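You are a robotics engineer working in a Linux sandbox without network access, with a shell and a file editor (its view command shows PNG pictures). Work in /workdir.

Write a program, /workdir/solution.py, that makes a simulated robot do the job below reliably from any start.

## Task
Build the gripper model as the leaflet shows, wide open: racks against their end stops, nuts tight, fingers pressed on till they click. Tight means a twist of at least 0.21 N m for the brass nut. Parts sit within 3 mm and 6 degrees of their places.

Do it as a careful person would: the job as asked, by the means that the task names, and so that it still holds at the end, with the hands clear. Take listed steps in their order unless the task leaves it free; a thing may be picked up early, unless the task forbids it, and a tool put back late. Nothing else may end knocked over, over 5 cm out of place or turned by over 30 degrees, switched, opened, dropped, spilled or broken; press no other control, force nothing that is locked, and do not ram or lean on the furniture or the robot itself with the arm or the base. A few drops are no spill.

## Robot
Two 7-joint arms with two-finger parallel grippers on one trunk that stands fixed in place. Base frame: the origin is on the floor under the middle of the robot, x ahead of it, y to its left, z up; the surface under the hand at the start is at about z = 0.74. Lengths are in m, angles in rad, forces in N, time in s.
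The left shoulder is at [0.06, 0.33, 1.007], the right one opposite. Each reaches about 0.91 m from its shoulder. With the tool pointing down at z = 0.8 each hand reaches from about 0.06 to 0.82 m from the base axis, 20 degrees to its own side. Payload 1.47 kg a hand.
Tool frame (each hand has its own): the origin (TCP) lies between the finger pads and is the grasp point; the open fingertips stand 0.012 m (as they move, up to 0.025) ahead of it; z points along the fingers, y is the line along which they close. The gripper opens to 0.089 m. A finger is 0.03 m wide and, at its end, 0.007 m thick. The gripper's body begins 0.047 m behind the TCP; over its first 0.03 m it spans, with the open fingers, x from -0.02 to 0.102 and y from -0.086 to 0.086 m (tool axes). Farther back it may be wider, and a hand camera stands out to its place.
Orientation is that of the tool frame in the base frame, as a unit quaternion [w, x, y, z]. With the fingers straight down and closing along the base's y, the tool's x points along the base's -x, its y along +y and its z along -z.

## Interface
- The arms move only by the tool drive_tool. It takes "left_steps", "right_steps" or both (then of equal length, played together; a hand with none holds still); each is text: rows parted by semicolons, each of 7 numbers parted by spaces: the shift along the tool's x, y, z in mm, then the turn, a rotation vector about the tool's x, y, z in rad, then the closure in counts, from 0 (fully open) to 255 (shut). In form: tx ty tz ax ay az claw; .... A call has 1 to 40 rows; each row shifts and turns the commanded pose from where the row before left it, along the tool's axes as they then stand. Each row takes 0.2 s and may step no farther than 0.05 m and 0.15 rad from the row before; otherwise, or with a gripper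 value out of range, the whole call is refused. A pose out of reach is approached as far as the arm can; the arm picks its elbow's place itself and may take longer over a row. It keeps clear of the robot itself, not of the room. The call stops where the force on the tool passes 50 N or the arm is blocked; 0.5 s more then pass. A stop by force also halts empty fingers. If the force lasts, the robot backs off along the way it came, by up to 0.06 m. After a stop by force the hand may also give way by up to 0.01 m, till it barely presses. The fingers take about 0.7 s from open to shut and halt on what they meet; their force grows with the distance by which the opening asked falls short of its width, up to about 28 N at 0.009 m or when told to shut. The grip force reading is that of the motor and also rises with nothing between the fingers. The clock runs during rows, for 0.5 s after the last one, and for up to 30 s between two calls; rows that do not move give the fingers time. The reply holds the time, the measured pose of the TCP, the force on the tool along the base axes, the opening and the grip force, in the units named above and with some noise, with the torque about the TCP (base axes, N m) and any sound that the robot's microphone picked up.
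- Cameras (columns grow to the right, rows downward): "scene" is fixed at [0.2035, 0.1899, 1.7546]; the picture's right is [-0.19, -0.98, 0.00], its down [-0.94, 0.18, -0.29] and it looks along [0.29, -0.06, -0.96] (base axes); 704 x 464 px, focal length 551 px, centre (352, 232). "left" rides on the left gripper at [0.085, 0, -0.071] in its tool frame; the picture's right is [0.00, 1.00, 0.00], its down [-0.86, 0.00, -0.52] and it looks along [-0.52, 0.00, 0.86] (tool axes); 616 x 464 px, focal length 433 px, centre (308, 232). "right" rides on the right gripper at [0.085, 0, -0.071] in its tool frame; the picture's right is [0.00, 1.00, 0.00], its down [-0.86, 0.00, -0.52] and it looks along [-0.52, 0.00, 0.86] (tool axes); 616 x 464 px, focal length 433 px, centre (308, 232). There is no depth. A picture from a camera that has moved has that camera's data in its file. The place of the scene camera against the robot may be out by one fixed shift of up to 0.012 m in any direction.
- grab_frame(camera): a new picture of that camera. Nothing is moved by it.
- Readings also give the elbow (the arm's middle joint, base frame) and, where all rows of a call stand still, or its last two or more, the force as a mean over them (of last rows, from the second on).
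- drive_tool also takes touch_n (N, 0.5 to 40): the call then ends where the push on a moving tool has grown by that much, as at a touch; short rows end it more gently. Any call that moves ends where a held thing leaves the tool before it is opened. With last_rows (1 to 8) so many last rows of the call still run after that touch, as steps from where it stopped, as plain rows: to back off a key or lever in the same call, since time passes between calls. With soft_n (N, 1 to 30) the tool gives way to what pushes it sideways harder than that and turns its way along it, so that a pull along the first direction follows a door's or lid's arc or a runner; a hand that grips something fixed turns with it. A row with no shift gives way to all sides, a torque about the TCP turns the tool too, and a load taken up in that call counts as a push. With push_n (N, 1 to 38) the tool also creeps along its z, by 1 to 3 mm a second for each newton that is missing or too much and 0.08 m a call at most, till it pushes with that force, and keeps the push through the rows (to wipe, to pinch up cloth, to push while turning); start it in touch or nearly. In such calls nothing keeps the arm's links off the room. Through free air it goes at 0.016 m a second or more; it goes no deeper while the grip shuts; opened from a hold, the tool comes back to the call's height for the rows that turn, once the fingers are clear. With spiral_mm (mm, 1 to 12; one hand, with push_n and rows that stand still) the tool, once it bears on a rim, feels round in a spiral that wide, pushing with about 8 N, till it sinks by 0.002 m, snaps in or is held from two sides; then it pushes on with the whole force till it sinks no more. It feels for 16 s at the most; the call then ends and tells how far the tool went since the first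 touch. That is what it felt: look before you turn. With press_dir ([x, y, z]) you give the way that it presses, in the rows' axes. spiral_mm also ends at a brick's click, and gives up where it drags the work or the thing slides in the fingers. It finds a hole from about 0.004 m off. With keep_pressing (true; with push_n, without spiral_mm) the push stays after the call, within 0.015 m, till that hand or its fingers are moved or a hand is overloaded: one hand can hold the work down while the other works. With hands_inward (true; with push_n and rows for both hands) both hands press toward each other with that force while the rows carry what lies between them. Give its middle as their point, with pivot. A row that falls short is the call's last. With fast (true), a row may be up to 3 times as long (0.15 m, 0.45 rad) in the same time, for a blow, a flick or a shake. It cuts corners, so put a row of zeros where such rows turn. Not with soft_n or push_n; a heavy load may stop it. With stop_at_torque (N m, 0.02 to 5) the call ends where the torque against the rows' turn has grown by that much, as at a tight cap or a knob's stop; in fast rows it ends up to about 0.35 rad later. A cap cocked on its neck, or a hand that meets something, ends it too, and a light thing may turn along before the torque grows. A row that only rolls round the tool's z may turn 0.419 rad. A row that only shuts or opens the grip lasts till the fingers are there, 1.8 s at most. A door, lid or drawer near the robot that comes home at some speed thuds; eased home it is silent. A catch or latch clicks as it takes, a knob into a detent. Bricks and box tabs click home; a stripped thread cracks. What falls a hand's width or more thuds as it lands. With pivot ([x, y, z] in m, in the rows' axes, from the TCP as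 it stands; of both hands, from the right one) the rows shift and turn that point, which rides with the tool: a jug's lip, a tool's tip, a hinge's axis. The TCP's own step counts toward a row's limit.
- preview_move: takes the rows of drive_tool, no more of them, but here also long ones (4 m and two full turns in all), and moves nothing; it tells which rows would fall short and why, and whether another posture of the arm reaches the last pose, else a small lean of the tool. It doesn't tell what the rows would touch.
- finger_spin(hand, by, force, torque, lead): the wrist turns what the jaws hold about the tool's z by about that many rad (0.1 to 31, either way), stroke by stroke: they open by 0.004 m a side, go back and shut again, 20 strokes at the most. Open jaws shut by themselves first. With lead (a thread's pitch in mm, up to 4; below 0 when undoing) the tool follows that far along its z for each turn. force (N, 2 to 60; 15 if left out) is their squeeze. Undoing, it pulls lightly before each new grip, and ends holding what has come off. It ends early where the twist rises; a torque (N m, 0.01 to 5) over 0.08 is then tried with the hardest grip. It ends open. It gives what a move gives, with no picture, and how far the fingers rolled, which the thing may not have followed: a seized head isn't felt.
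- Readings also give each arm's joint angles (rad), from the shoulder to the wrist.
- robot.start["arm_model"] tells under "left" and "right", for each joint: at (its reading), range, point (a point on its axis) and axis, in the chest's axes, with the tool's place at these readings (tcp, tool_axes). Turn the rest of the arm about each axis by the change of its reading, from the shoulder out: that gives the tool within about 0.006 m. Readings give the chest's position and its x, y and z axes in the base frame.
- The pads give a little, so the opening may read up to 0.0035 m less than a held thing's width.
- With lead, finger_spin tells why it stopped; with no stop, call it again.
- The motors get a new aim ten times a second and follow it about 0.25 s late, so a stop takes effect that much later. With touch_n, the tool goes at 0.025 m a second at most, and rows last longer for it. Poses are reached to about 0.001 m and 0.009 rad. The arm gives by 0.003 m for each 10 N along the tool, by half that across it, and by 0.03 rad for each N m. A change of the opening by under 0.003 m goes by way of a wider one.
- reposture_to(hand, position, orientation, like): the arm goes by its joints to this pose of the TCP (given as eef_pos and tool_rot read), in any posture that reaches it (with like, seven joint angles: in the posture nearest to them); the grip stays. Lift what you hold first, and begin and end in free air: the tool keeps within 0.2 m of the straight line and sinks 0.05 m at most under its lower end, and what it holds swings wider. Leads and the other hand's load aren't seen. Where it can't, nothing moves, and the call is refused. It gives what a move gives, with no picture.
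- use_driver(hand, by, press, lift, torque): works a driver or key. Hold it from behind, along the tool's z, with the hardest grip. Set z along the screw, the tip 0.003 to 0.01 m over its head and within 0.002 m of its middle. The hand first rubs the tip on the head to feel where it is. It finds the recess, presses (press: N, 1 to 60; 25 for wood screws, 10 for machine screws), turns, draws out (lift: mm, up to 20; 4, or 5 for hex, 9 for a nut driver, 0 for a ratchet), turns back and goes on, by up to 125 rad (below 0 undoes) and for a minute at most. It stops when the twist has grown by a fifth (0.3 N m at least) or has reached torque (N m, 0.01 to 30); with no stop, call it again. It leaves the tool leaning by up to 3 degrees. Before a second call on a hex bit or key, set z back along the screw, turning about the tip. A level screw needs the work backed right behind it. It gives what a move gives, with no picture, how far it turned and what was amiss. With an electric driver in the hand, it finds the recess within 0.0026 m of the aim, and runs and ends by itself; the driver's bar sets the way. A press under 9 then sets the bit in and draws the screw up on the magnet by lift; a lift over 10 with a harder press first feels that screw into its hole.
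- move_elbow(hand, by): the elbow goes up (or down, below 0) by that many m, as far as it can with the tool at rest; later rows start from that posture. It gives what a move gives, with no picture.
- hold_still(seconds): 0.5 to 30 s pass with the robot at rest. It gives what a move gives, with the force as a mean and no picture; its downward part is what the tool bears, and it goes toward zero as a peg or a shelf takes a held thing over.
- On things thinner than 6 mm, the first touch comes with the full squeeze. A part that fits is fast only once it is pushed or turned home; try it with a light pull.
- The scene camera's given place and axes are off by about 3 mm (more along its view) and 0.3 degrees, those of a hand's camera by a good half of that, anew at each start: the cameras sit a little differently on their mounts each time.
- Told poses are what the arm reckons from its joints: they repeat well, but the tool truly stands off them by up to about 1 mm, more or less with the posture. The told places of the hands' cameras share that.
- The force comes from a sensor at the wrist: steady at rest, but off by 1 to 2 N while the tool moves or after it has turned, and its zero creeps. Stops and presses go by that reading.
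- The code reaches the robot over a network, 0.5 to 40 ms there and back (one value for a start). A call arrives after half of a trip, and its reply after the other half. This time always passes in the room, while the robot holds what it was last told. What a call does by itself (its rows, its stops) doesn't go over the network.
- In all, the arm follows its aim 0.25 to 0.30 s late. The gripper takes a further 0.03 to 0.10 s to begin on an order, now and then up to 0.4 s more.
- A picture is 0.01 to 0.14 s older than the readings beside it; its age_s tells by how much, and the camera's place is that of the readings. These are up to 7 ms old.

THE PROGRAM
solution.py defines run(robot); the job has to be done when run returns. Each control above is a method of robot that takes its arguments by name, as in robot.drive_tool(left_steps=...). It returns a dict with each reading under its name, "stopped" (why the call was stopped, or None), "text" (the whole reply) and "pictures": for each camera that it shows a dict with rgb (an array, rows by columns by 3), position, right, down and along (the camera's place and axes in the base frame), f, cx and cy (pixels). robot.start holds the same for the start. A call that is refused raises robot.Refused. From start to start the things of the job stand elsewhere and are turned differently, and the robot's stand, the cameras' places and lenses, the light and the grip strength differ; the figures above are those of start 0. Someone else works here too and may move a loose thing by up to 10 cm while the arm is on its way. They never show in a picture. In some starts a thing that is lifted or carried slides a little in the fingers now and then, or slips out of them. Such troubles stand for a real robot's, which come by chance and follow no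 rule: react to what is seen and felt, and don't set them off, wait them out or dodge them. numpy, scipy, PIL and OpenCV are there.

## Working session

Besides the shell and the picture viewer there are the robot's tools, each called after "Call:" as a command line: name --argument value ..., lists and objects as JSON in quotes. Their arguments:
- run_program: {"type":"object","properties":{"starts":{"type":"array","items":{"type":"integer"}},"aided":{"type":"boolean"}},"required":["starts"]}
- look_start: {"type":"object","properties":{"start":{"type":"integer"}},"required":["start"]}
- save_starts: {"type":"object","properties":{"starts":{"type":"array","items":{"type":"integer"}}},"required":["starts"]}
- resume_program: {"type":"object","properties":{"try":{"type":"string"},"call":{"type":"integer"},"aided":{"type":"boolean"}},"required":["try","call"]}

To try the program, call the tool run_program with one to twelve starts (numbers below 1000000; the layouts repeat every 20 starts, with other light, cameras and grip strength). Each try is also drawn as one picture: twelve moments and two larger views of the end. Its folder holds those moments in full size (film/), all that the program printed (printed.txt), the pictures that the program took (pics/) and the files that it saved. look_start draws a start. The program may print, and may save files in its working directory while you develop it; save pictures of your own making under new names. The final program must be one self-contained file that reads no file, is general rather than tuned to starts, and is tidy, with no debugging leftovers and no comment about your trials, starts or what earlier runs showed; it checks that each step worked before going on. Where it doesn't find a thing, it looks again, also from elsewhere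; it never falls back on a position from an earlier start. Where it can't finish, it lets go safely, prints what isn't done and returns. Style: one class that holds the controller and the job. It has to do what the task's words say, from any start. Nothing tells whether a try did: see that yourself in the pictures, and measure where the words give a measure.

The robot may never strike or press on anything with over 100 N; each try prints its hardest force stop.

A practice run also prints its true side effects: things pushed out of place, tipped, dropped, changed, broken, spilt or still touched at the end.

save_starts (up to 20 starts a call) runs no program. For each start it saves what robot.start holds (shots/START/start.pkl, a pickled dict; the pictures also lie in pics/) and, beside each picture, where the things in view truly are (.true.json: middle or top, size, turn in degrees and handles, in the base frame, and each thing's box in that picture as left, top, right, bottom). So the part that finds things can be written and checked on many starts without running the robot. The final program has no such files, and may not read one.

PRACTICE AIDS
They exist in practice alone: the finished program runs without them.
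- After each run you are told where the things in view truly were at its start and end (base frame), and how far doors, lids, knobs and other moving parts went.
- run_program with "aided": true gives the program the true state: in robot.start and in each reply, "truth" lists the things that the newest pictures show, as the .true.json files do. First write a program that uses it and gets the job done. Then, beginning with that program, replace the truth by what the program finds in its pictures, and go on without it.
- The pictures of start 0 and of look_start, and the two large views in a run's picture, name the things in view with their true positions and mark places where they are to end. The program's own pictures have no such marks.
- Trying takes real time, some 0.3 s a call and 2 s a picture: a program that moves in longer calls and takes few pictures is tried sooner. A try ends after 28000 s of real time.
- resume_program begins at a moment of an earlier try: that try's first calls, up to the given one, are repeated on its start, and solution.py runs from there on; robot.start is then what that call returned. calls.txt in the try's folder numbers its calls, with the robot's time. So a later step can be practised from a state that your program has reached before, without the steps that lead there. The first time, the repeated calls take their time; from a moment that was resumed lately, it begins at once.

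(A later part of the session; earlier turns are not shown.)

```bash
cd /workdir; cat src/50_find.py
```

```text
    # --------------------------------------------------------------- recognition

    @staticmethod
    def rise(values, low, high):
        return np.clip((values - low) / (high - low), 0, 1)

    @staticmethod
    def tones(rgb):
        """Lightness, warmth and greenness of each pixel, as logarithms."""
        red, green, blue = cv2.split(np.log(cv2.GaussianBlur(rgb.astype(np.float32), (0, 0), 0.9) + 6))
        return cv2.merge([(red + green + blue) / 3, red - blue, green - (red + blue) / 2])

    def sample(self, view, image, points):
        """An image's values at the points; not a number outside it."""
        pixels = self.project(view, points).astype(np.float32)
        return cv2.remap(image, pixels, None, cv2.INTER_NEAREST, borderValue=(np.nan,) * 3)

    def ray(self, view, pixels):
        local = np.concatenate([(pixels - view.centre) / view.focal, np.ones_like(pixels[..., :1])], -1)
        return self.unit(local @ view.pose[:3, :3].T)

    def on_level(self, view, pixels, z):
        """Where the rays through pixels meet a level plane."""
        rays, eye = self.ray(view, np.asarray(pixels, float)), view.pose[:3, 3]
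        return eye + rays * (z - eye[2]) / np.minimum(rays[..., 2:], -0.05)

    def silhouette(self, view, solids, pose, margin=0, corner=0, shape=None):
        """The mask of placed solids, in the picture or in a window of it."""
        mask = np.zeros(view.rgb.shape[:2] if shape is None else shape, np.uint8)
        pixels = np.round((self.project(view, self.apply(pose, np.vstack(solids))) - corner) * 8)
        pixels = np.clip(pixels, -1e5, 1e5).astype(np.int32)
        for points in np.split(pixels, np.cumsum([len(solid) for solid in solids])[:-1]):
            outline = cv2.convexHull(points)
            cv2.fillConvexPoly(mask, outline, 1, shift=3)
            if margin:
                cv2.polylines(mask, [outline], True, 1, 2 * margin, shift=3)
        return mask

    def colour(self, view):
        """Adds maps of the kit's colours to a view, judged against the board as this camera sees it."""
        tones = self.tones(view.rgb)
        if view.camera not in self.board_tone:
            grid = self.apply(self.board, [list(product(range(-140, 141, 10), range(-310, 311, 10), [0]))])
            seen = self.sample(view, tones, grid)[0]
            seen = seen[np.abs(seen[:, 0] - np.nanpercentile(seen[:, 0], 65)) < 0.25]
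            self.board_tone[view.camera] = np.median(seen, 0)
        light, warm, green = cv2.split(tones - self.board_tone[view.camera])
        ground = (np.abs(light) < 0.4) & (np.abs(green) < 0.04) & (np.abs(np.abs(warm - 0.3) - 0.3) < 0.1)
        light = light - (np.median(light[ground]) if ground.any() else 0)
        rise = self.rise
        neutral = rise(warm, 0.47, 0.37) * rise(warm, -0.15, -0.05)
        strong = rise(warm, 0.76, 0.95)
        yellow = rise(green / np.maximum(warm, 0.5), 0.15, 0.22)
        beside = self.on_table(view) & ~self.silhouette(view, self.models["board"].solids, self.board, 2).astype(bool)
        tinted = np.maximum(rise(green, -0.025, -0.05), beside * rise(green, 0.08, 0.05))
        view.maps = {
            "pale": neutral * np.maximum(rise(light, 0.13, 0.25), tinted * rise(light, -0.4, -0.2)),
            "dark": rise(3 * np.clip(warm, 0, 0.14) - light, 0.55, 0.9) * neutral * rise(green, 0.12, 0.06),
            "blue": rise(warm, -0.18, -0.33),
            "orange": strong * (1 - 0.8 * yellow),
            "brass": strong * (0.2 + 0.8 * yellow)}
        view.maps["any"] = np.max([*view.maps.values(), strong, rise(green, 0.08, 0.14)], 0)
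        self.blank(view, view.of_fingers, view.maps)
        return view

    @staticmethod
    def blank(view, mask, colours):
        for colour in colours:
            view.maps[colour][mask > 0] = UNDECIDED

    def on_table(self, view):
        """Which pixels of a view show the table, near the board and not behind the leaflet."""
        high, wide = view.rgb.shape[:2]
        points = self.on_level(view, np.dstack(np.meshgrid(np.arange(0.5, wide, 2), np.arange(0.5, high, 2))), TABLE_Z)
        x, y, _ = np.moveaxis(self.apply(np.linalg.inv(self.board), points), -1, 0)
        free = (x > self.front_edge) & (x < 300) & (np.abs(y) < 500)
        if self.leaflet is not None:
            x, y, _ = np.moveaxis(self.apply(np.linalg.inv(self.leaflet), points), -1, 0)
            free &= (x < -2) | (np.abs(y) > 215 + 0.3 * x)
        return cv2.resize(free.astype(np.uint8), (wide, high)) > 0

    def confine(self, view):
        """Colours a view and leaves undecided what lies off the open table."""
        self.blank(self.colour(view), ~self.on_table(view), view.maps)
        return view

    def explain(self, views, kind, pose):
        """Takes a known thing out of the views' maps."""
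        for view in views:
            self.blank(view, self.silhouette(view, self.models[kind].solids, pose, 3), (COLOUR[kind], "any"))

    @staticmethod
    def plan_points(z):
        x, y = np.meshgrid(np.arange(*PLAN_X, CELL), np.arange(*PLAN_Y, CELL), indexing="ij")
        return np.dstack([x, y, np.full_like(x, z)]).astype(float)

    def from_above(self, views, images, z):
        """Merges images of the views into one plan of a level, undecided where none shows it."""
        points = self.plan_points(z)
        layers = np.array([self.sample(view, np.where(view.of_fingers, np.nan, image).astype(np.float32), points)
                           for view, image in zip(views, images)])
        return ((np.nansum(layers, 0) + 0.01 * UNDECIDED) / (np.isfinite(layers).sum(0) + 0.01)).astype(np.float32)

    def find_slab(self, plan, z, inner, outer, yaws):
        """The pose at which a rectangle stands out most from a rim round it in a plan, and by how much."""
        reach = int(np.hypot(*np.abs(outer).reshape(2, 2).max(1)) / CELL)
        padded = cv2.copyMakeBorder(plan, *[reach] * 4, cv2.BORDER_CONSTANT, value=UNDECIDED)
        cells = np.dstack(np.mgrid[-reach:reach + 1, -reach:reach + 1]) * CELL
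        found = []
        for yaw in yaws:
            x, y = np.moveaxis(cells @ self.rot(z=yaw)[:2, :2], -1, 0)
            inside, around = ((x0 < x) & (x < x1) & (y0 < y) & (y < y1) for x0, x1, y0, y1 in (inner, outer))
            rim = around & ~inside
            kernel = (inside / inside.sum() - rim / rim.sum()).astype(np.float32)
            _, best, _, (column, row) = cv2.minMaxLoc(cv2.matchTemplate(padded, kernel, cv2.TM_CCORR))
            found.append((best, self.pose((PLAN_X[0] + CELL * row, PLAN_Y[0] + CELL * column, z), self.rot(z=yaw))))
        return max(found, key=lambda one: one[0])

    def wood(self, views, z):
        """A plan of where the warm wood of the table shows."""
        images = []
        for view in views:
            warm = self.tones(view.rgb)[..., 1]
            middle = np.percentile(warm, (15, 90)).mean()
            images.append(self.rise(warm, middle - 0.1, middle + 0.1))
        return self.from_above(views, images, z)

    def find_board(self, views):
        contrast, pose = self.find_slab(1 - self.wood(views, BOARD_Z), BOARD_Z, (-150, 150, -320, 320),
                                        (-170, 170, -340, 340), range(-15, 16, 3))
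        pose, score = self.fit(self.models["board"], pose, views, (8, 8, 0.001, 0.001, 0.001, 3))
        self.say("board", self.desc(pose), round(contrast, 2), round(score, 2))  # dbg
        return pose if contrast > 0.5 else None

    def find_surroundings(self, views):
        """Finds the table's front edge and the foot of the leaflet."""
        x, y, _ = np.moveaxis(self.apply(np.linalg.inv(self.board), self.plan_points(TABLE_Z)), -1, 0)
        wood = self.wood(views, TABLE_Z)
        self.front_edge = next((edge for edge in range(-160, -300, -CELL)
                                if wood[(np.abs(x - edge + 4) < 2) & (np.abs(y) < 320)].mean() < 0.4), -300)
        pale = self.from_above(views, [view.maps["pale"] for view in views], TABLE_Z) * (x > 100)
        contrast, pose = self.find_slab(pale, TABLE_Z, (0, 12, -210, 210), (-10, 12, -240, 240), range(-30, 31, 2))
        self.leaflet = pose if contrast > 0.3 else None
        self.say("edge", self.front_edge, "leaflet", self.desc(pose), round(contrast, 2))  # dbg

    def find_housing(self, views):
        level = BOARD_Z + 46
        dark = self.from_above(views, [view.maps["any" if self.built else "dark"] for view in views], level - 20)
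        contrast, pose = self.find_slab(dark, level, (-80, 80, -62, 62), (-105, 105, -87, 87), range(0, 180, 6))
        pose, score = self.fit(self.assembly(), pose, views, (8, 8, 0.001, 0.001, 0.001, 6), reaches=(12, 10, 8, 6, 4, 3, 2))
        self.say("housing", self.desc(pose), round(contrast, 2), round(score, 2))  # dbg
        return pose if contrast > 0.25 else None

    def find_clutter(self, views):
        """Blocks for the unknown things beside the board."""
        points = self.plan_points(TABLE_Z + 7)
        beside = (np.abs(self.apply(np.linalg.inv(self.board), points)[..., :2]) > (154, 324)).any(-1)
        mask = (self.from_above(views, [view.maps["any"] for view in views], TABLE_Z + 7) > 0.6) & beside
        mask = cv2.morphologyEx(mask.astype(np.uint8), cv2.MORPH_OPEN, np.ones((4, 4), np.uint8))
        count, labels = cv2.connectedComponents(mask)
        clutter = []
        for label in range(1, count):
            cells = points[labels == label]
            outline = cells[ConvexHull(cells[:, :2]).vertices]
            height = np.clip(0.4 * CELL * np.sqrt(len(cells)), 14, 50)
            clutter.append(self.model([np.vstack([outline - 7 * UP, outline + (height - 7) * UP])], gap=5))
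        return clutter

    def match_outline(self, kind, pose, view, reach):
        """Slides a silhouette over its colour's map; returns the best contrast and the pixel of its middle there."""
        model, values = self.models[kind], view.maps[COLOUR[kind]]
        pixels = self.project(view, self.apply(pose, np.vstack([model.middle, model.corners])))
        low, high = pixels.min(0).astype(int) - 6, pixels.max(0).astype(int) + 7
        if (high - low).max() > 600:
            return 0.0, pixels[0]
        shift = np.float32([[1, 0, reach - low[0]], [0, 1, reach - low[1]]])
        window = cv2.warpAffine(values, shift, high - low + 2 * reach, flags=cv2.INTER_NEAREST, borderValue=UNDECIDED)
        inside = self.silhouette(view, model.solids, pose, corner=low, shape=(high - low)[::-1])
        rim = cv2.dilate(inside, np.ones((9, 9), np.uint8)) - inside
        kernel = (inside / inside.sum() - rim / rim.sum()).astype(np.float32)
        _, best, _, at = cv2.minMaxLoc(cv2.matchTemplate(window, kernel, cv2.TM_CCORR))
        return best, pixels[0] + at - reach

    def propose(self, kind, axes, spot, radius, views):
        """Where near a spot a part so turned suits its colour best in the views, and how well."""
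        model = self.models[kind]
        pose = self.lying(model, axes, spot, spot[2])
        middle = self.apply(pose, model.middle)
        normal, right, contrast = np.diag([1e-4, 1e-4, 0.01]), np.zeros(3), 0
        for view in views:
            eye = view.pose[:3, 3] - middle
            best, pixel = self.match_outline(kind, pose, view, int(radius * view.focal / np.linalg.norm(eye)))
            ray = self.ray(view, pixel)
            across = best ** 2 * (np.eye(3) - np.outer(ray, ray))
            normal, right, contrast = normal + across, right + across @ eye, contrast + best
        return contrast, self.pose(np.linalg.solve(normal, right)) @ pose

    def shade(self, view, pose, hollow, rim, average=np.mean):
        """How light a view shows a part's points in a hollow against those on its rim."""
        hollow, rim = (average(np.nan_to_num(self.sample(view, view.grey, self.apply(pose, points[None])))) + 2
                       for points in (hollow, rim))
        return hollow / rim

    def filled(self, kind, pose, view):
        """The share of a part's outline that shows its colour."""
        inside = (self.silhouette(view, self.models[kind].solids, pose) > 0) & (view.of_fingers == 0)
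        return view.maps[COLOUR[kind]][inside].sum() / (inside.sum() + 1)

    def colour_match(self, kind, pose, view):
        """How well a part at a pose stands out by its colour, and a ring by its dark bore too."""
        contrast = self.match_outline(kind, pose, view, 1)[0]
        if kind != "ring":
            return contrast
        z = 8 * ((view.pose[:3, 3] - pose[:3, 3]) @ pose[:3, 2] > 4)
        shade = self.shade(view, pose, self.lathe(0, 0, 12, (z, 1), (z, 3)), self.lathe(0, 0, 12, (z, 6), (z, 9)))
        return (contrast + max(0, 1 - shade)) / 2

    def judge(self, kind, pose, views, slack, cover, reaches=(8, 6, 4, 3, 2, 2)):
        """Fits a part from a guess; the score counts its edges and its colour alike."""
        pose, edges = self.fit(self.models[kind], pose, views, slack, cover=cover, reaches=reaches)
        contrasts = sorted(self.colour_match(kind, pose, view) for view in views)
        return Record(kind=kind, pose=pose, score=(edges + np.mean(contrasts[-2:])) / 2, views=views)

    def tippings(self, kind, spot):
        """The turns by which a part at a spot may be tipped over the board's edge."""
        model, local = self.models[kind], self.apply(np.linalg.inv(self.board), spot)[:2]
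        near = np.abs(np.abs(local) - (150, 320)) < np.max(model.high - model.low) / 2 + 6
        edges = [np.cross(UP, self.board[:3, axis]) * np.sign(local[axis]) for axis in np.nonzero(near)[0]]
        return [self.rot(*edge * angle) for edge in edges for angle in (20, 40, 58)]

    def recognise(self, kind, spot, radius, searched, views, cover, tries, guesses=()):
        """The best fit of a kind of part near a spot, from its outline in the searched views and from guesses."""
        model, best = self.models[kind], self.best_fit(kind, guesses, views, cover)
        for turns in ([np.eye(3)], self.tippings(kind, spot)):
            options = [max((self.propose(kind, turn @ axes, spot, radius, searched) for axes in rest),
                           key=lambda option: option[0]) for turn in turns for rest in model.attitudes]
            poses = [pose for _, pose in sorted(options, key=lambda option: -option[0])[:tries]]
            best = max(best, self.best_fit(kind, poses, views, cover), key=lambda part: part.score)
            if best.score > (0.6 if model.size > 60 else 0.9):
                break
        return self.settle(best, cover) if best.score else best

    def prop(self, part, spot, views, cover):
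        """A part that fits poorly tipped as if it lay on another, where that suits the views much better."""
        turns = [self.rot(*angle * self.rot(z=heading)[0]) for heading in range(0, 360, 45) for angle in (15, 30, 45)]
        best = part
        for _ in range(2):
            if 0 < best.score < 0.66:
                options = [self.propose(part.kind, turn @ best.pose[:3, :3], spot, 20, views) for turn in turns]
                poses = [pose for _, pose in sorted(options, key=lambda option: -option[0])[:6]]
                best = max(best, self.best_fit(part.kind, poses + [best.pose], views, cover), key=lambda one: one.score)
        return best if best.score > part.score + 0.15 else part

    def best_fit(self, kind, guesses, views, cover):
        parts = [Record(score=0)]
        for pose in guesses:
            seeing = [view for view in views if len(self.visible(self.models[kind], pose, view)) > 12]
            if seeing:
                parts.append(self.judge(kind, pose, seeing, (8, 8, 6, 8, 8, 10), cover))
        return max(parts, key=lambda part: part.score)

    def settle(self, part, cover):
        """The part laid flat on its floor, unless that suits the views worse."""
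        model, axes = self.models[part.kind], part.pose[:3, :3]
        axes = self.swing(max((axes @ rest[2] for rest in model.rests), key=lambda up: up[2]), UP) @ axes
        floor = self.floor_at(self.apply(part.pose, model.weight_at))
        flat = self.judge(part.kind, self.lying(model, axes, self.centre(part), floor), part.views,
                          (4, 4, 0.3, 0.05, 0.05, 5), cover, (6, 4, 3, 2, 2))
        outline = self.apply(part.pose, model.middle + 1.15 * (model.corners - model.middle))
        propped = len({self.floor_at(corner) for corner in outline}) > 1
        return flat if flat.score > part.score - (0.05 if propped else 0.2) else part

    def blobs(self, view, colour):
        """Yields the spot, the radius and the area of each unexplained patch of a colour."""
        mask = cv2.morphologyEx((view.maps[colour] > 0.5).astype(np.uint8), cv2.MORPH_OPEN, np.ones((3, 3), np.uint8))
        for x, y, wide, high, pixels in cv2.connectedComponentsWithStats(mask)[2][1:]:
            spot = self.floor_under(view, np.array([x + wide / 2, y + high / 2]))
            scale = np.linalg.norm(view.pose[:3, 3] - spot) / view.focal
            yield spot, max(wide, high) * scale / 2, pixels * scale ** 2

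    def bores(self, view):
        """The pixels of the unexplained dark spots that are of the size of a ring's bore."""
        size = 9 * view.focal / np.linalg.norm(self.on_level(view, view.centre, BOARD_Z) - view.pose[:3, 3])
        kernel = np.ones((int(1.3 * size) | 1,) * 2, np.uint8)
        sunk = cv2.morphologyEx(self.tones(view.rgb)[..., 0], cv2.MORPH_BLACKHAT, kernel) > 0.4
        _, _, stats, middles = cv2.connectedComponentsWithStats(np.uint8(sunk & (view.maps["any"] != UNDECIDED)))
        return middles[(stats[:, 4] > 0.15 * size ** 2) & (stats[:, 2:4].max(1) < 1.4 * size)]

    def floor_under(self, view, pixel):
        """The point on the housing, the board or the table over which a small thing seen at a pixel lies."""
        for level in (self.housing[2, 3], BOARD_Z):
            floor = self.floor_at(self.on_level(view, pixel, level + 8))
            if floor >= level:
                break
        return self.on_level(view, pixel, floor + 8) - 8 * UP

    def cover(self, but=None):
        """The solids of the kit that may hide something."""
        kit = [(self.models[part.kind], part.pose) for part in self.loose if part is not but]
        return [planes for model, pose in kit + [(self.assembly(), self.housing)]
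                for planes in self.placed(model.planes, pose)]

    def by_colour(self, kind, views, cover):
        """Things in wide views that have the colour and roughly the size of a kind of part, fitted as such."""
        _, width, length = np.sort(self.models[kind].high - self.models[kind].low)
        parts = []
        for view in views:
            for spot, radius, area in self.blobs(view, COLOUR[kind]):
                tried = [part.score for part in parts if self.apart(part, spot) < 10]
                if 0.22 < area / (width * length) < 6 and len(tried) < 2 and max(tried, default=0) < 0.65:
                    part = self.recognise(kind, spot, min(max(radius - width / 2, 0) + 10, 70), [view], views, cover, 2)
                    parts += [part] * bool(part.score)
        return parts

    def by_bore(self, views, cover):
        """Rings fitted round dark spots, for a ring can mirror what is round it and show no colour of its own."""
        parts = []
        for view in views:
            for pixel in self.bores(view):
                spot = self.floor_under(view, pixel)
                guesses = [self.lying(self.models["ring"], axes, spot, spot[2])
                           for axes in [np.eye(3)] + self.tippings("ring", spot)]
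                faces = [self.apply(pose, 8 * UP) for pose in guesses]
                guesses = [self.pose(self.on_level(view, pixel, face[2]) - face) @ pose for pose, face in zip(guesses, faces)]
                parts.append(self.best_fit("ring", guesses, views, cover))
        return [part for part in parts if part.score]

    def candidates(self, kinds, views):
        """What may be parts of these kinds in wide views, the likeliest first."""
        cover = self.cover()
        parts = [part for kind in dict.fromkeys(kinds) for part in self.by_colour(kind, views, cover)]
        if "ring" in kinds:
            parts += self.by_bore(views, cover)
        for step in [step for step in self.to_do[:1] if step.kind in kinds and step.failures]:
            guesses = [self.housing @ self.raised(step.seat, height) for height in (0, 6, 12)]
            parts += [part for part in [self.best_fit(step.kind, guesses, views, cover)] if part.score]
        for part in parts:
            part.score += 0.12 * (part.kind == "pinion")
            if any(self.overlap(part, decoy) for decoy in self.decoys if decoy.kind == part.kind):
                part.score /= 2
        return sorted(parts, key=lambda part: -part.score)

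    def centre(self, part):
        return self.apply(part.pose, self.models[part.kind].middle)

    def apart(self, part, point):
        return np.linalg.norm((self.centre(part) - point)[:2])

    def overlap(self, part, other):
        """Whether a good share of a part, seen from above, lies on another."""
        points, outline = (self.apply(one.pose, self.models[one.kind].points)[:, :2] for one in (part, other))
        return np.mean(np.linalg.norm(points[::4, None] - outline[::2], axis=2).min(1) < 6) > 0.4
```

```bash
cd /workdir; cat src/60_plan.py src/65_look.py
```

```text
    # ------------------------------------------------------------------ planning

    def things(self, but=None):
        """The models and poses of all that is known to stand on the table."""
        things = [("board", self.board), ("leaflet", self.leaflet), ("housing", self.housing)]
        things += [(part.kind, part.pose) for part in self.loose if part is not but]
        things += [(step.kind, self.housing @ step.seat) for step in self.built]
        return [(self.models[kind], pose) for kind, pose in things if pose is not None] \
            + [(model, np.eye(4)) for model in self.clutter]

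    def clearance(self, body, pose, things, enough=6.0):
        """The gap between a body and the table with its things, as far as it is under what is enough."""
        least = min(enough, self.apply(pose, body.corners)[:, 2].min() - TABLE_Z)
        for model, at in things:
            relative = np.linalg.inv(at) @ pose
            for first, second, between in ((body, model, relative), (model, body, np.linalg.inv(relative))):
                corners = self.apply(between, first.corners)
                if least < 0 or (corners.min(0) > second.high + least).any() \
                        or (corners.max(0) < second.low - least).any():
                    break
                points = self.apply(between, first.points)
                points = points[((points > second.low - least) & (points < second.high + least)).all(1)]
                if len(points):
                    least = min(least, *(self.distance(points, planes).min() for planes in second.planes))
        return least

    def grip_clearance(self, grip, pose, play, things):
        """The gap round a hand at a part's pose, both holding it and opened by the play."""
        tool = pose @ grip.pose
        gap = self.clearance(self.hand_model(grip.width + play), tool, things)
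        return min(gap, self.clearance(self.hand_model(grip.width), tool, things)) if gap > 0 else gap

    def floor_at(self, point):
        """The height of the housing, the board or the table under a point."""
        if (np.abs(self.apply(np.linalg.inv(self.housing), point)[:2]) < (70, 54)).all():
            return self.housing[2, 3]
        return BOARD_Z if (np.abs(self.apply(np.linalg.inv(self.board), point)[:2]) < (150, 320)).all() else TABLE_Z

    def lying(self, model, axes, spot, floor):
        """The pose of a part that rests on a floor with its middle over a spot."""
        middle = axes @ model.middle
        return self.pose((*(spot[:2] - middle[:2]), floor - (model.corners @ axes[2]).min()), axes)

    def usable(self, model, axes):
        """Which of a part's grips keep the hand over the level of the part's lowest point."""
        poses = np.array([grip.pose for grip in model.grips])
        widths = np.array([grip.width for grip in model.grips])
        ups = axes[2] @ poses[:, :3]
        lowest = np.zeros(len(poses))
        for width in set(widths):
            corners = np.vstack([self.hand_model(width + play).corners for play in (0, 12)])
            lowest[widths == width] = (ups[widths == width, :3] @ corners.T).min(1)
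        return (lowest + ups[:, 3] > (model.corners @ axes[2]).min() + 1) & (ups[:, 2] < -0.4)

    def turns_to_upright(self, model):
        """For each rest of a part, its usable grips and the number of regrips that stand the part upright."""
        usable = [self.usable(model, axes) for axes in model.rests]
        turns = [0 if self.lean(model, axes) < 5 else 9 for axes in model.rests]
        for _, first, second in product(range(3), range(len(turns)), range(len(turns))):
            if (usable[first] & usable[second]).any():
                turns[first] = min(turns[first], turns[second] + 1)
        return sorted(zip(turns, model.rests, usable), key=lambda rest: rest[0])

    def lean(self, model, axes):
        """How far a part is from upright."""
        return min(self.angle(axes[:3, :3] @ symmetry[:3, 2], UP) for symmetry in model.symmetries)

    def picks(self, hand, part, grips):
        """Yields those grips with which the hand gets round the part, the best first."""
        things = self.things(but=part)
        itself = [(self.models[part.kind], part.pose)]
        grips = sorted(grips, key=lambda grip: grip.cost + self.strain(hand, part.pose @ grip.pose))
        for play, margin in ((16, 2.5), (9, 0.9)):
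            found = 0
            for grip in grips:
                tool = part.pose @ grip.pose
                wide = self.hand_model(grip.width + play)
                if self.grip_clearance(grip, part.pose, play, things) > 0.9 and self.clearance(wide, tool, itself) > 0.9 \
                        and all(self.clearance(wide, tool @ self.pose((0, 0, -back)), things + itself) > margin
                                for back in (3, 20, 45)):
                    yield Record(hand=hand, part=part, grip=grip, play=play, tool=tool)
                    found += 1
                    if found == 12:
                        break

    def with_route(self, pick, pose):
        """Completes a plan with the part's goal, if the arm can get from the pick to there."""
        place = pose @ pick.grip.pose
        before = pick.tool @ self.pose((0, 0, -45))
        stations = [self.lifted(pick.hand, before, 70), before, pick.tool, self.lifted(pick.hand, pick.tool, 120),
                    self.lifted(pick.hand, place, 70), place]
        if self.stretch(pick.hand, pick.tool) < EASY_STRETCH + 22 and self.reaches(pick.hand, stations):
            return Record(**vars(pick), goal=pose)
        return None

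    def plan_direct(self, hand, part, step):
        """A pick from which the part can go straight to its seat."""
        model, things = self.models[part.kind], self.things(but=part)
        grips = [grip for grip in model.grips if (grip.centred or part.kind != "nut")
                 and self.lean(model, -grip.pose[:3, :3].T) < 1 and (part.pose @ grip.pose)[2, 2] < -0.55]
        previews = 0
        for pick in self.picks(hand, part, grips):
            seats = [self.housing @ step.seat @ symmetry for symmetry in model.symmetries]
            seats = [seat for seat in seats if (seat @ pick.grip.pose)[2, 2] < -0.9]
            for seat in sorted(seats, key=lambda seat: self.strain(hand, seat @ pick.grip.pose))[:6]:
                if self.grip_clearance(pick.grip, seat, RELEASE, things) > 0.9:
                    previews += 1
                    plan = self.with_route(pick, seat)
                    if plan or previews == 12:
                        return plan
                    break
        return None

    def free_spots(self, hand, part):
        """Places on the board with room round them, near the part and in easy reach of the hand."""
        spots = self.apply(self.board, [(x, y, 0) for x in range(-90, 91, 15) for y in range(-260, 261, 20)])
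        points = np.vstack([self.apply(pose, model.points[::3]) for model, pose in self.things(but=part)])
        points = points[points[:, 2] > BOARD_Z + 2]
        room = np.array([np.linalg.norm(points[:, :2] - spot[:2], axis=1).min() for spot in spots])
        cost = (np.linalg.norm(spots - part.pose[:3, 3], axis=1) / 12 - np.minimum(room, 90)
                + np.linalg.norm(spots[:, :2] - (430, 230 * SIDE[hand]), axis=1) / 8)
        chosen = []
        for spot in spots[np.argsort(cost)]:
            if all(np.linalg.norm(spot - other) > 55 for other in chosen):
                chosen.append(spot)
        return chosen[:5]

    def set_downs(self, hand, part, grip, axes, spots):
        """Yields poses on free spots in which the hand can leave a part, the easiest first."""
        model, things = self.models[part.kind], self.things(but=part)
        others = things[1:]
        for spot in spots:
            poses = [self.lying(model, self.rot(z=yaw) @ axes, spot, BOARD_Z) for yaw in range(0, 360, 20)]
            for pose in sorted(poses, key=lambda pose: self.strain(hand, pose @ grip.pose))[:9]:
                if self.clearance(model, self.raised(pose, 4), others, 14) >= 14 \
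                        and self.clearance(self.hand_model(grip.width + 14), self.raised(pose @ grip.pose, 6), others) >= 6:
                    yield pose
                    break

    def plan_regrip(self, hand, part):
        """A pick and a free spot that bring the part nearer to standing upright in the open."""
        model, spots = self.models[part.kind], self.free_spots(hand, part)
        here = self.usable(model, part.pose[:3, :3])
        previews = 0
        for _, axes, usable in self.turns_to_upright(model):
            grips = [grip for grip, good in zip(model.grips, here & usable) if good]
            for pick in islice(self.picks(hand, part, grips), 8):
                for pose in islice(self.set_downs(hand, part, pick.grip, axes, spots), 2):
                    previews += 1
                    plan = self.with_route(pick, pose)
                    if plan or previews == 30:
                        return plan
        return None

    def lifted(self, hand, pose, height):
        """A tool pose raised, and drawn toward the shoulder as far as the arm's length asks."""
        inward = self.unit((SHOULDER[hand] - pose[:3, 3]) * (1, 1, 0))
        longest = max(self.stretch(hand, pose), EASY_STRETCH)
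        poses = [self.pose(height * UP + drawn * inward) @ pose for drawn in range(0, 150, 5)]
        return next((one for one in poses if self.stretch(hand, one) <= longest + 0.1), poses[-1])

    def route(self, hand, goal):
        """Stations that take the hand, and what it holds, over everything to a pose."""
        things = self.things()
        bodies = [(self.hand_model(self.width(hand)), np.eye(4))]
        if self.held and self.held.hand == hand:
            bodies.append((self.models[self.held.part.kind], np.linalg.inv(self.held.pose)))
        top = max([840.0] + [self.apply(pose, model.corners)[:, 2].max() + 12 for model, pose in things
                             if model is not self.models["leaflet"]])
        for extra in (0, 30, 70, 120, 180):
            stations = []
            for pose in (self.tool[hand], goal):
                lowest = min(self.apply(pose @ at, body.corners)[:, 2].min() for body, at in bodies)
                stations.append(self.lifted(hand, pose, max(0, top + extra - lowest)))
            poses = self.path(hand, stations, 70)
            poses = poses[len(self.path(hand, stations[:1], 70)) - 1:]
            if all(self.clearance(body, pose @ at, things, 10) >= 10 for pose in poses for body, at in bodies):
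                break
        return stations + [goal]

    def go(self, hand, goal):
        """Tells whether a hand got to a pose over everything; if not, it has gone back the way it came."""
        stations = self.route(hand, goal)
        poses = self.path(hand, stations)[len(self.path(hand, stations[:1])) - 1:]
        if self.follow(hand, stations):
            return True
        self.follow(hand, poses[np.argmin([max(self.offset(pose, self.tool[hand])) for pose in poses])::-1])
        return False

    def travel(self, hand, goal):
        """Takes a hand to a pose; an arm that runs into its limits starts anew from its usual posture."""
        if not self.go(hand, goal):
            self.go(hand, self.rest_pose(hand))
            self.reposture(hand)
            if not self.go(hand, goal):
                raise RuntimeError(f"the {hand} arm cannot get where it is needed")

    def reposture(self, hand):
        """Takes a raised arm by its joints to its usual posture at rest, if there is a way."""
        rest = self.rest_pose(hand)
        x, y, z, w = Rotation.from_matrix(rest[:3, :3]).as_quat().tolist()
        with suppress(self.robot.Refused):
            if self.tool[hand][2, 3] > 950:
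                self.take(self.robot.reposture_to(hand=hand, position=(rest[:3, 3] / 1000).tolist(),
                                                  orientation=[w, x, y, z], like=REST_JOINTS))

    def rest_pose(self, hand):
        return self.pose((300, 470 * SIDE[hand], 1060), self.pointing(150 * SIDE[hand]))

    def park(self, hand):
        """Puts a hand out of the way, and rights a wrist that has come to bend backward."""
        if self.offset(self.tool[hand], self.rest_pose(hand))[0] > 20:
            self.travel(hand, self.rest_pose(hand))
            if self.reading[hand + "_joint angles"][5] < 0:
                self.reposture(hand)

    # ------------------------------------------------------------------- looking

    def look_at(self, hand, point, heading, pitch, distance):
        """A view of a point, if the hand has room there and can reach."""
        pose = self.view_pose(point, heading, pitch, distance)
        if self.clearance(self.hand_model(FULL_OPEN), pose, self.things(), 18) < 18:
            return None
        self.park(OTHER[hand])
        if not self.reaches(hand, [pose]):
            return None
        self.travel(hand, pose)
        if self.claw[hand] and not (self.held and self.held.hand == hand):
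            self.set_opening(hand, FULL_OPEN)
        return self.look(hand)

    def look_from(self, hand, point, cover, suits):
        """The easiest near view of a point from a direction that suits, with the other hand if this one has none."""
        def effort(option):
            pose = self.view_pose(point, *option[1:])
            turn = np.linalg.norm(self.rotvec(pose[:3, :3].T @ self.tool[option[0]][:3, :3]))
            hidden = self.hidden(point[None], self.apply(pose, CAMERA_AT), cover, 0.5)[0]
            return self.strain(option[0], pose) + abs(option[2] - 8) / 25 + option[3] / 100 + turn / 8 \
                + 20 * (option[0] != hand) + 50 * hidden

        options = [option for option in product(HANDS, range(0, 360, 20), (-8, 8, 20, PLUMB_VIEW), (190, 260))
                   if suits(self.unit(self.apply(self.view_pose(point, *option[1:]), CAMERA_AT) - point))]
        views = (self.look_at(option[0], point, *option[1:]) for option in sorted(options, key=effort))
        return next(filter(None, views), None)

    def close_views(self, hand, point, cover):
        """Two near views of a point from different sides, or as many as can be had."""
        first = self.look_from(hand, point, cover, lambda way: True)
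        second = first and self.look_from(
            hand, point, cover, lambda way: self.angle(way, first.pose[:3, 3] - point) > 30)
        return [self.colour(view) for view in (first, second) if view]

    def survey(self, shift):
        """Wide views of the board and the table round it."""
        views = []
        for hand, (x, y, pitch) in product(HANDS, ((-125, 110, 15), (-125, 320, 15), (70, 320, 36), (70, 110, 36))):
            point = self.apply(self.board, np.add((x, y * SIDE[hand], 0), (*shift, 0)))
            views.append(self.look_at(hand, point, 180, pitch, 390))
        return [self.colour(view) for view in views if view]

    def set_up(self):
        """Finds the board, the housing and the parts, and calibrates the cameras."""
        for shift in SURVEY_SHIFTS:
            views = [self.look_at(hand, np.array([470 + 2 * shift[0], 50 + 190 * SIDE[hand] + 2 * shift[1], BOARD_Z]),
                                  180, PLUMB_VIEW, 480) for hand in HANDS[::-1]]
            self.board = self.find_board([view for view in views if view])
            if self.board is None:
                continue
            views = [self.colour(view) for view in views if view] + self.survey(shift)
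            self.find_surroundings(views)
            self.housing = self.find_housing([self.confine(view) for view in views])
            if self.housing is not None:
                break
        else:
            raise RuntimeError("the board with the housing was not found")
        for hand in HANDS[::-1]:
            around = [self.look_at(hand, self.housing[:3, 3] + 10 * UP, SIDE[hand] * heading, pitch, distance)
                      for heading, pitch, distance in CALIBRATION_VIEWS]
            self.calibrate(hand, [view for view in around if view])
        for view in views:
            self.remount(view)
        self.board, _ = self.fit(self.models["board"], self.board, views, (4, 4, 0.01, 0.001, 0.001, 1))
        self.take_stock(views)

    def explain_built(self, views):
        """Takes the board's label and what is built out of the views' maps, but not a dark thing on light parts."""
        self.explain(views, "label", self.board)
        for view in views:
            dark = self.silhouette(view, self.models["housing"].solids, self.housing, 3)
            for step in self.built:
                outline = self.silhouette(view, self.models[step.kind].solids, self.housing @ step.seat)
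                dark[outline > 0] = step.kind == "rack"
            self.blank(view, dark, ("dark", "any"))
        for step in self.built:
            self.explain(views, step.kind, self.housing @ step.seat)

    def take_stock(self, views, least=0.45):
        """Finds the parts that are still to be fitted, with a close look at doubtful ones, and what else lies about."""
        wanted = [step.kind for step in self.to_do[bool(self.held):]]
        self.loose, refuted = [], []
        self.explain_built(views)
        for doubtful in (False, True):
            self.clutter = self.find_clutter(views) if doubtful else []
            for part in self.candidates([kind for kind in wanted if doubtful or kind != "ring"], views):
                same = [other for other in refuted if other.kind == part.kind]
                if part.kind not in wanted or part.score < (0.15 if doubtful else SURE) or len(same) == 7 \
                        or any(self.overlap(part, other) for other in self.loose + same):
                    continue
                if doubtful and not self.inspect(self.hands_for(part)[0], part, least):
                    refuted.append(part)
                    continue
                wanted.remove(part.kind)
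                self.loose.append(part)
                self.explain(views, part.kind, part.pose)
        self.clutter = self.find_clutter(views)
        self.decoys += refuted
        self.loose.sort(key=lambda part: self.apart(part, self.housing[:3, 3]) > 100)
        self.say("stock", [(p.kind, round(float(p.score), 2)) for p in self.loose], "missing", wanted)  # dbg

    def search_again(self, least=0.45):
        """Looks over the whole table anew, each time from a little elsewhere."""
        self.searches += 1
        views = [self.confine(view) for view in self.survey(SURVEY_SHIFTS[self.searches % len(SURVEY_SHIFTS)])]
        self.refind_housing(views)
        self.take_stock(views, least)

    def refind_housing(self, views):
        """Keeps the housing's pose unless wide views show it elsewhere."""
        found = self.find_housing(views)
        if found is not None:
            found = min(found, found @ self.turned(z=180), key=lambda pose: self.offset(pose, self.housing)[1])
            if max(self.offset(found, self.housing)) > 7:
                self.housing = found

    def hands_for(self, part):
        return HANDS if self.centre(part)[1] > self.board[1, 3] / 2 else HANDS[::-1]

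    def inspect(self, hand, part, least):
        """Takes a close look at a loose part and tells whether it is there."""
        self.what = part.kind  # dbg
        middle, cover = self.centre(part), self.cover(but=part)
        views = self.close_views(hand, middle, cover)
        self.explain_built(views)
        spot = np.r_[middle[:2], self.floor_at(middle)]
        found = self.prop(self.recognise(part.kind, spot, 20, views, views, cover, 8, [part.pose]), spot, views, cover)
        self.say("inspect", hand, part.kind, round(part.score, 2), round(found.score, 2), found.score and self.desc(found.pose))  # dbg
        if found.score < least or any(self.overlap(found, other) for other in self.loose if other is not part):
            return False
        vars(part).update(vars(found))
        return True

    def slot_shade(self, pose, views):
        """How dark the middle of a pad's underside is against its rim, if a view shows that face."""
        grid = np.array(list(product(np.arange(-5.5, 5.6, 0.5), np.arange(-9.5, 9.6, 0.5), [0])))
        middle, rim = (np.abs(grid[:, :2]) < (2.2, 5.5)).all(1), (np.abs(grid[:, :2]) > (4, 8.2)).any(1)
        view = min(views, key=lambda view: self.angle(-pose[:3, 2], view.pose[:3, 3] - pose[:3, 3]))
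        if self.angle(-pose[:3, 2], view.pose[:3, 3] - pose[:3, 3]) > 66:
            return None
        return self.shade(view, pose, grid[middle], grid[rim], np.median)

    def find_slot(self, hand, part):
        """Looks at a pad's narrow faces, turns its pose to suit, and tells whether it is clear where the slot is."""
        middle, cover = self.pose(self.models["pad"].middle), self.cover(but=part)
        options = [part.pose @ middle @ self.turned(x=90 * k) @ np.linalg.inv(middle) for k in range(4)]
        options.sort(key=lambda pose: pose[2, 2] > 0.5)
        for pose in [None] + options:
            if pose is not None and pose[2, 2] < 0.5 and self.slot_shade(pose, part.views) is None:
                view = self.look_from(hand, pose[:3, 3], cover, lambda way: self.angle(way, -pose[:3, 2]) < 60)
                part.views += [view] * bool(view)
            shades = [self.slot_shade(option, part.views) or SLOT_SHADE for option in options]
            clear = min(shades) < 0.9 * SLOT_SHADE or sorted(shades)[1] > SLOT_SHADE
            if clear:
                break
        self.say("slot", np.round(shades, 2), len(part.views), clear, np.round([o[2, 2] for o in options], 1))  # dbg
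        part.pose = options[np.argmin(shades)]
        return clear

    def still_there(self, part, view):
        """Refines a loose part's pose with one more view, unless that shows it gone."""
        model, cover = self.models[part.kind], self.cover(but=part)
        lying_flat = max((part.pose[:3, :3] @ rest[2])[2] for rest in model.rests) > 0.9995
        slack = (2, 2, 0.1, 0.02, 0.02, 3) if lying_flat else (2, 2, 2, 2, 2, 3)
        part.pose, _ = self.fit(model, part.pose, part.views + [view], slack, cover=cover, reaches=(4, 3, 2, 2))
        pose, score = self.fit(model, part.pose, [view], slack, cover=cover, reaches=(5, 3, 2))
        self.say("pre", np.round(self.offset(pose, part.pose), 1), round(score, 2))  # dbg
        return score > 0.25

    def track_housing(self, views):
        """Follows the housing, with what is built on it, in near views; tells whether they show it there."""
        model, fits = self.assembly(), []
        for x, y in ((0, 0), (7, 0), (-7, 0), (0, 7), (0, -7)):
            fits.append(self.fit(model, self.housing @ self.pose((x, y, 0)), views, (4, 4, 0.5, 0.05, 0.05, 3),
                                 reaches=(12, 9, 6, 4, 3, 2, 2)))
            if fits[0][1] > 0.4:
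                break
        pose, score = max(fits, key=lambda fit: fit[1])
        self.say("track", (pose - self.housing)[:3, 3] @ views[-1].tool[:3, :3], self.desc(pose), round(score, 2), len(fits))  # dbg
        if score > 0.25:
            self.housing = pose
        return score > 0.25

    def measure(self, step, views, slides=(0,)):
        """Where a part sits on the housing, at its seat's height, and how well the views bear that out."""
        cover = [planes for other in self.built if other is not step
                 for planes in self.placed(self.models[other.kind].planes, self.housing @ other.seat)]
        cover += self.placed(self.models["housing"].planes, self.housing)
        fits = [self.fit(self.models[step.kind], self.housing @ step.seat @ self.pose((slide, 0, 0)), views,
                         (1.5, 1, 0.02, 0.02, 0.02, 8), self.housing, cover, (9, 6, 4, 3, 2, 2)) for slide in slides]
        pose, score = max(fits, key=lambda fit: fit[1])
        self.say("measure", step.kind, self.desc(np.linalg.inv(self.housing) @ pose), np.round([f[1] for f in fits], 2))  # dbg
        return np.linalg.inv(self.housing) @ pose, score

    def follow_carrier(self, step, views):
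        """Moves the seat of a finger or a pad to where the views show the part that carries it."""
        if step.carrier:
            seat, score = self.measure(step.carrier, views, (0, -4, 4, 8))
            if score > 0.35:
                step.carrier.seat = seat
            step.seat = step.carrier.seat @ np.linalg.inv(step.carrier.place) @ step.place
```

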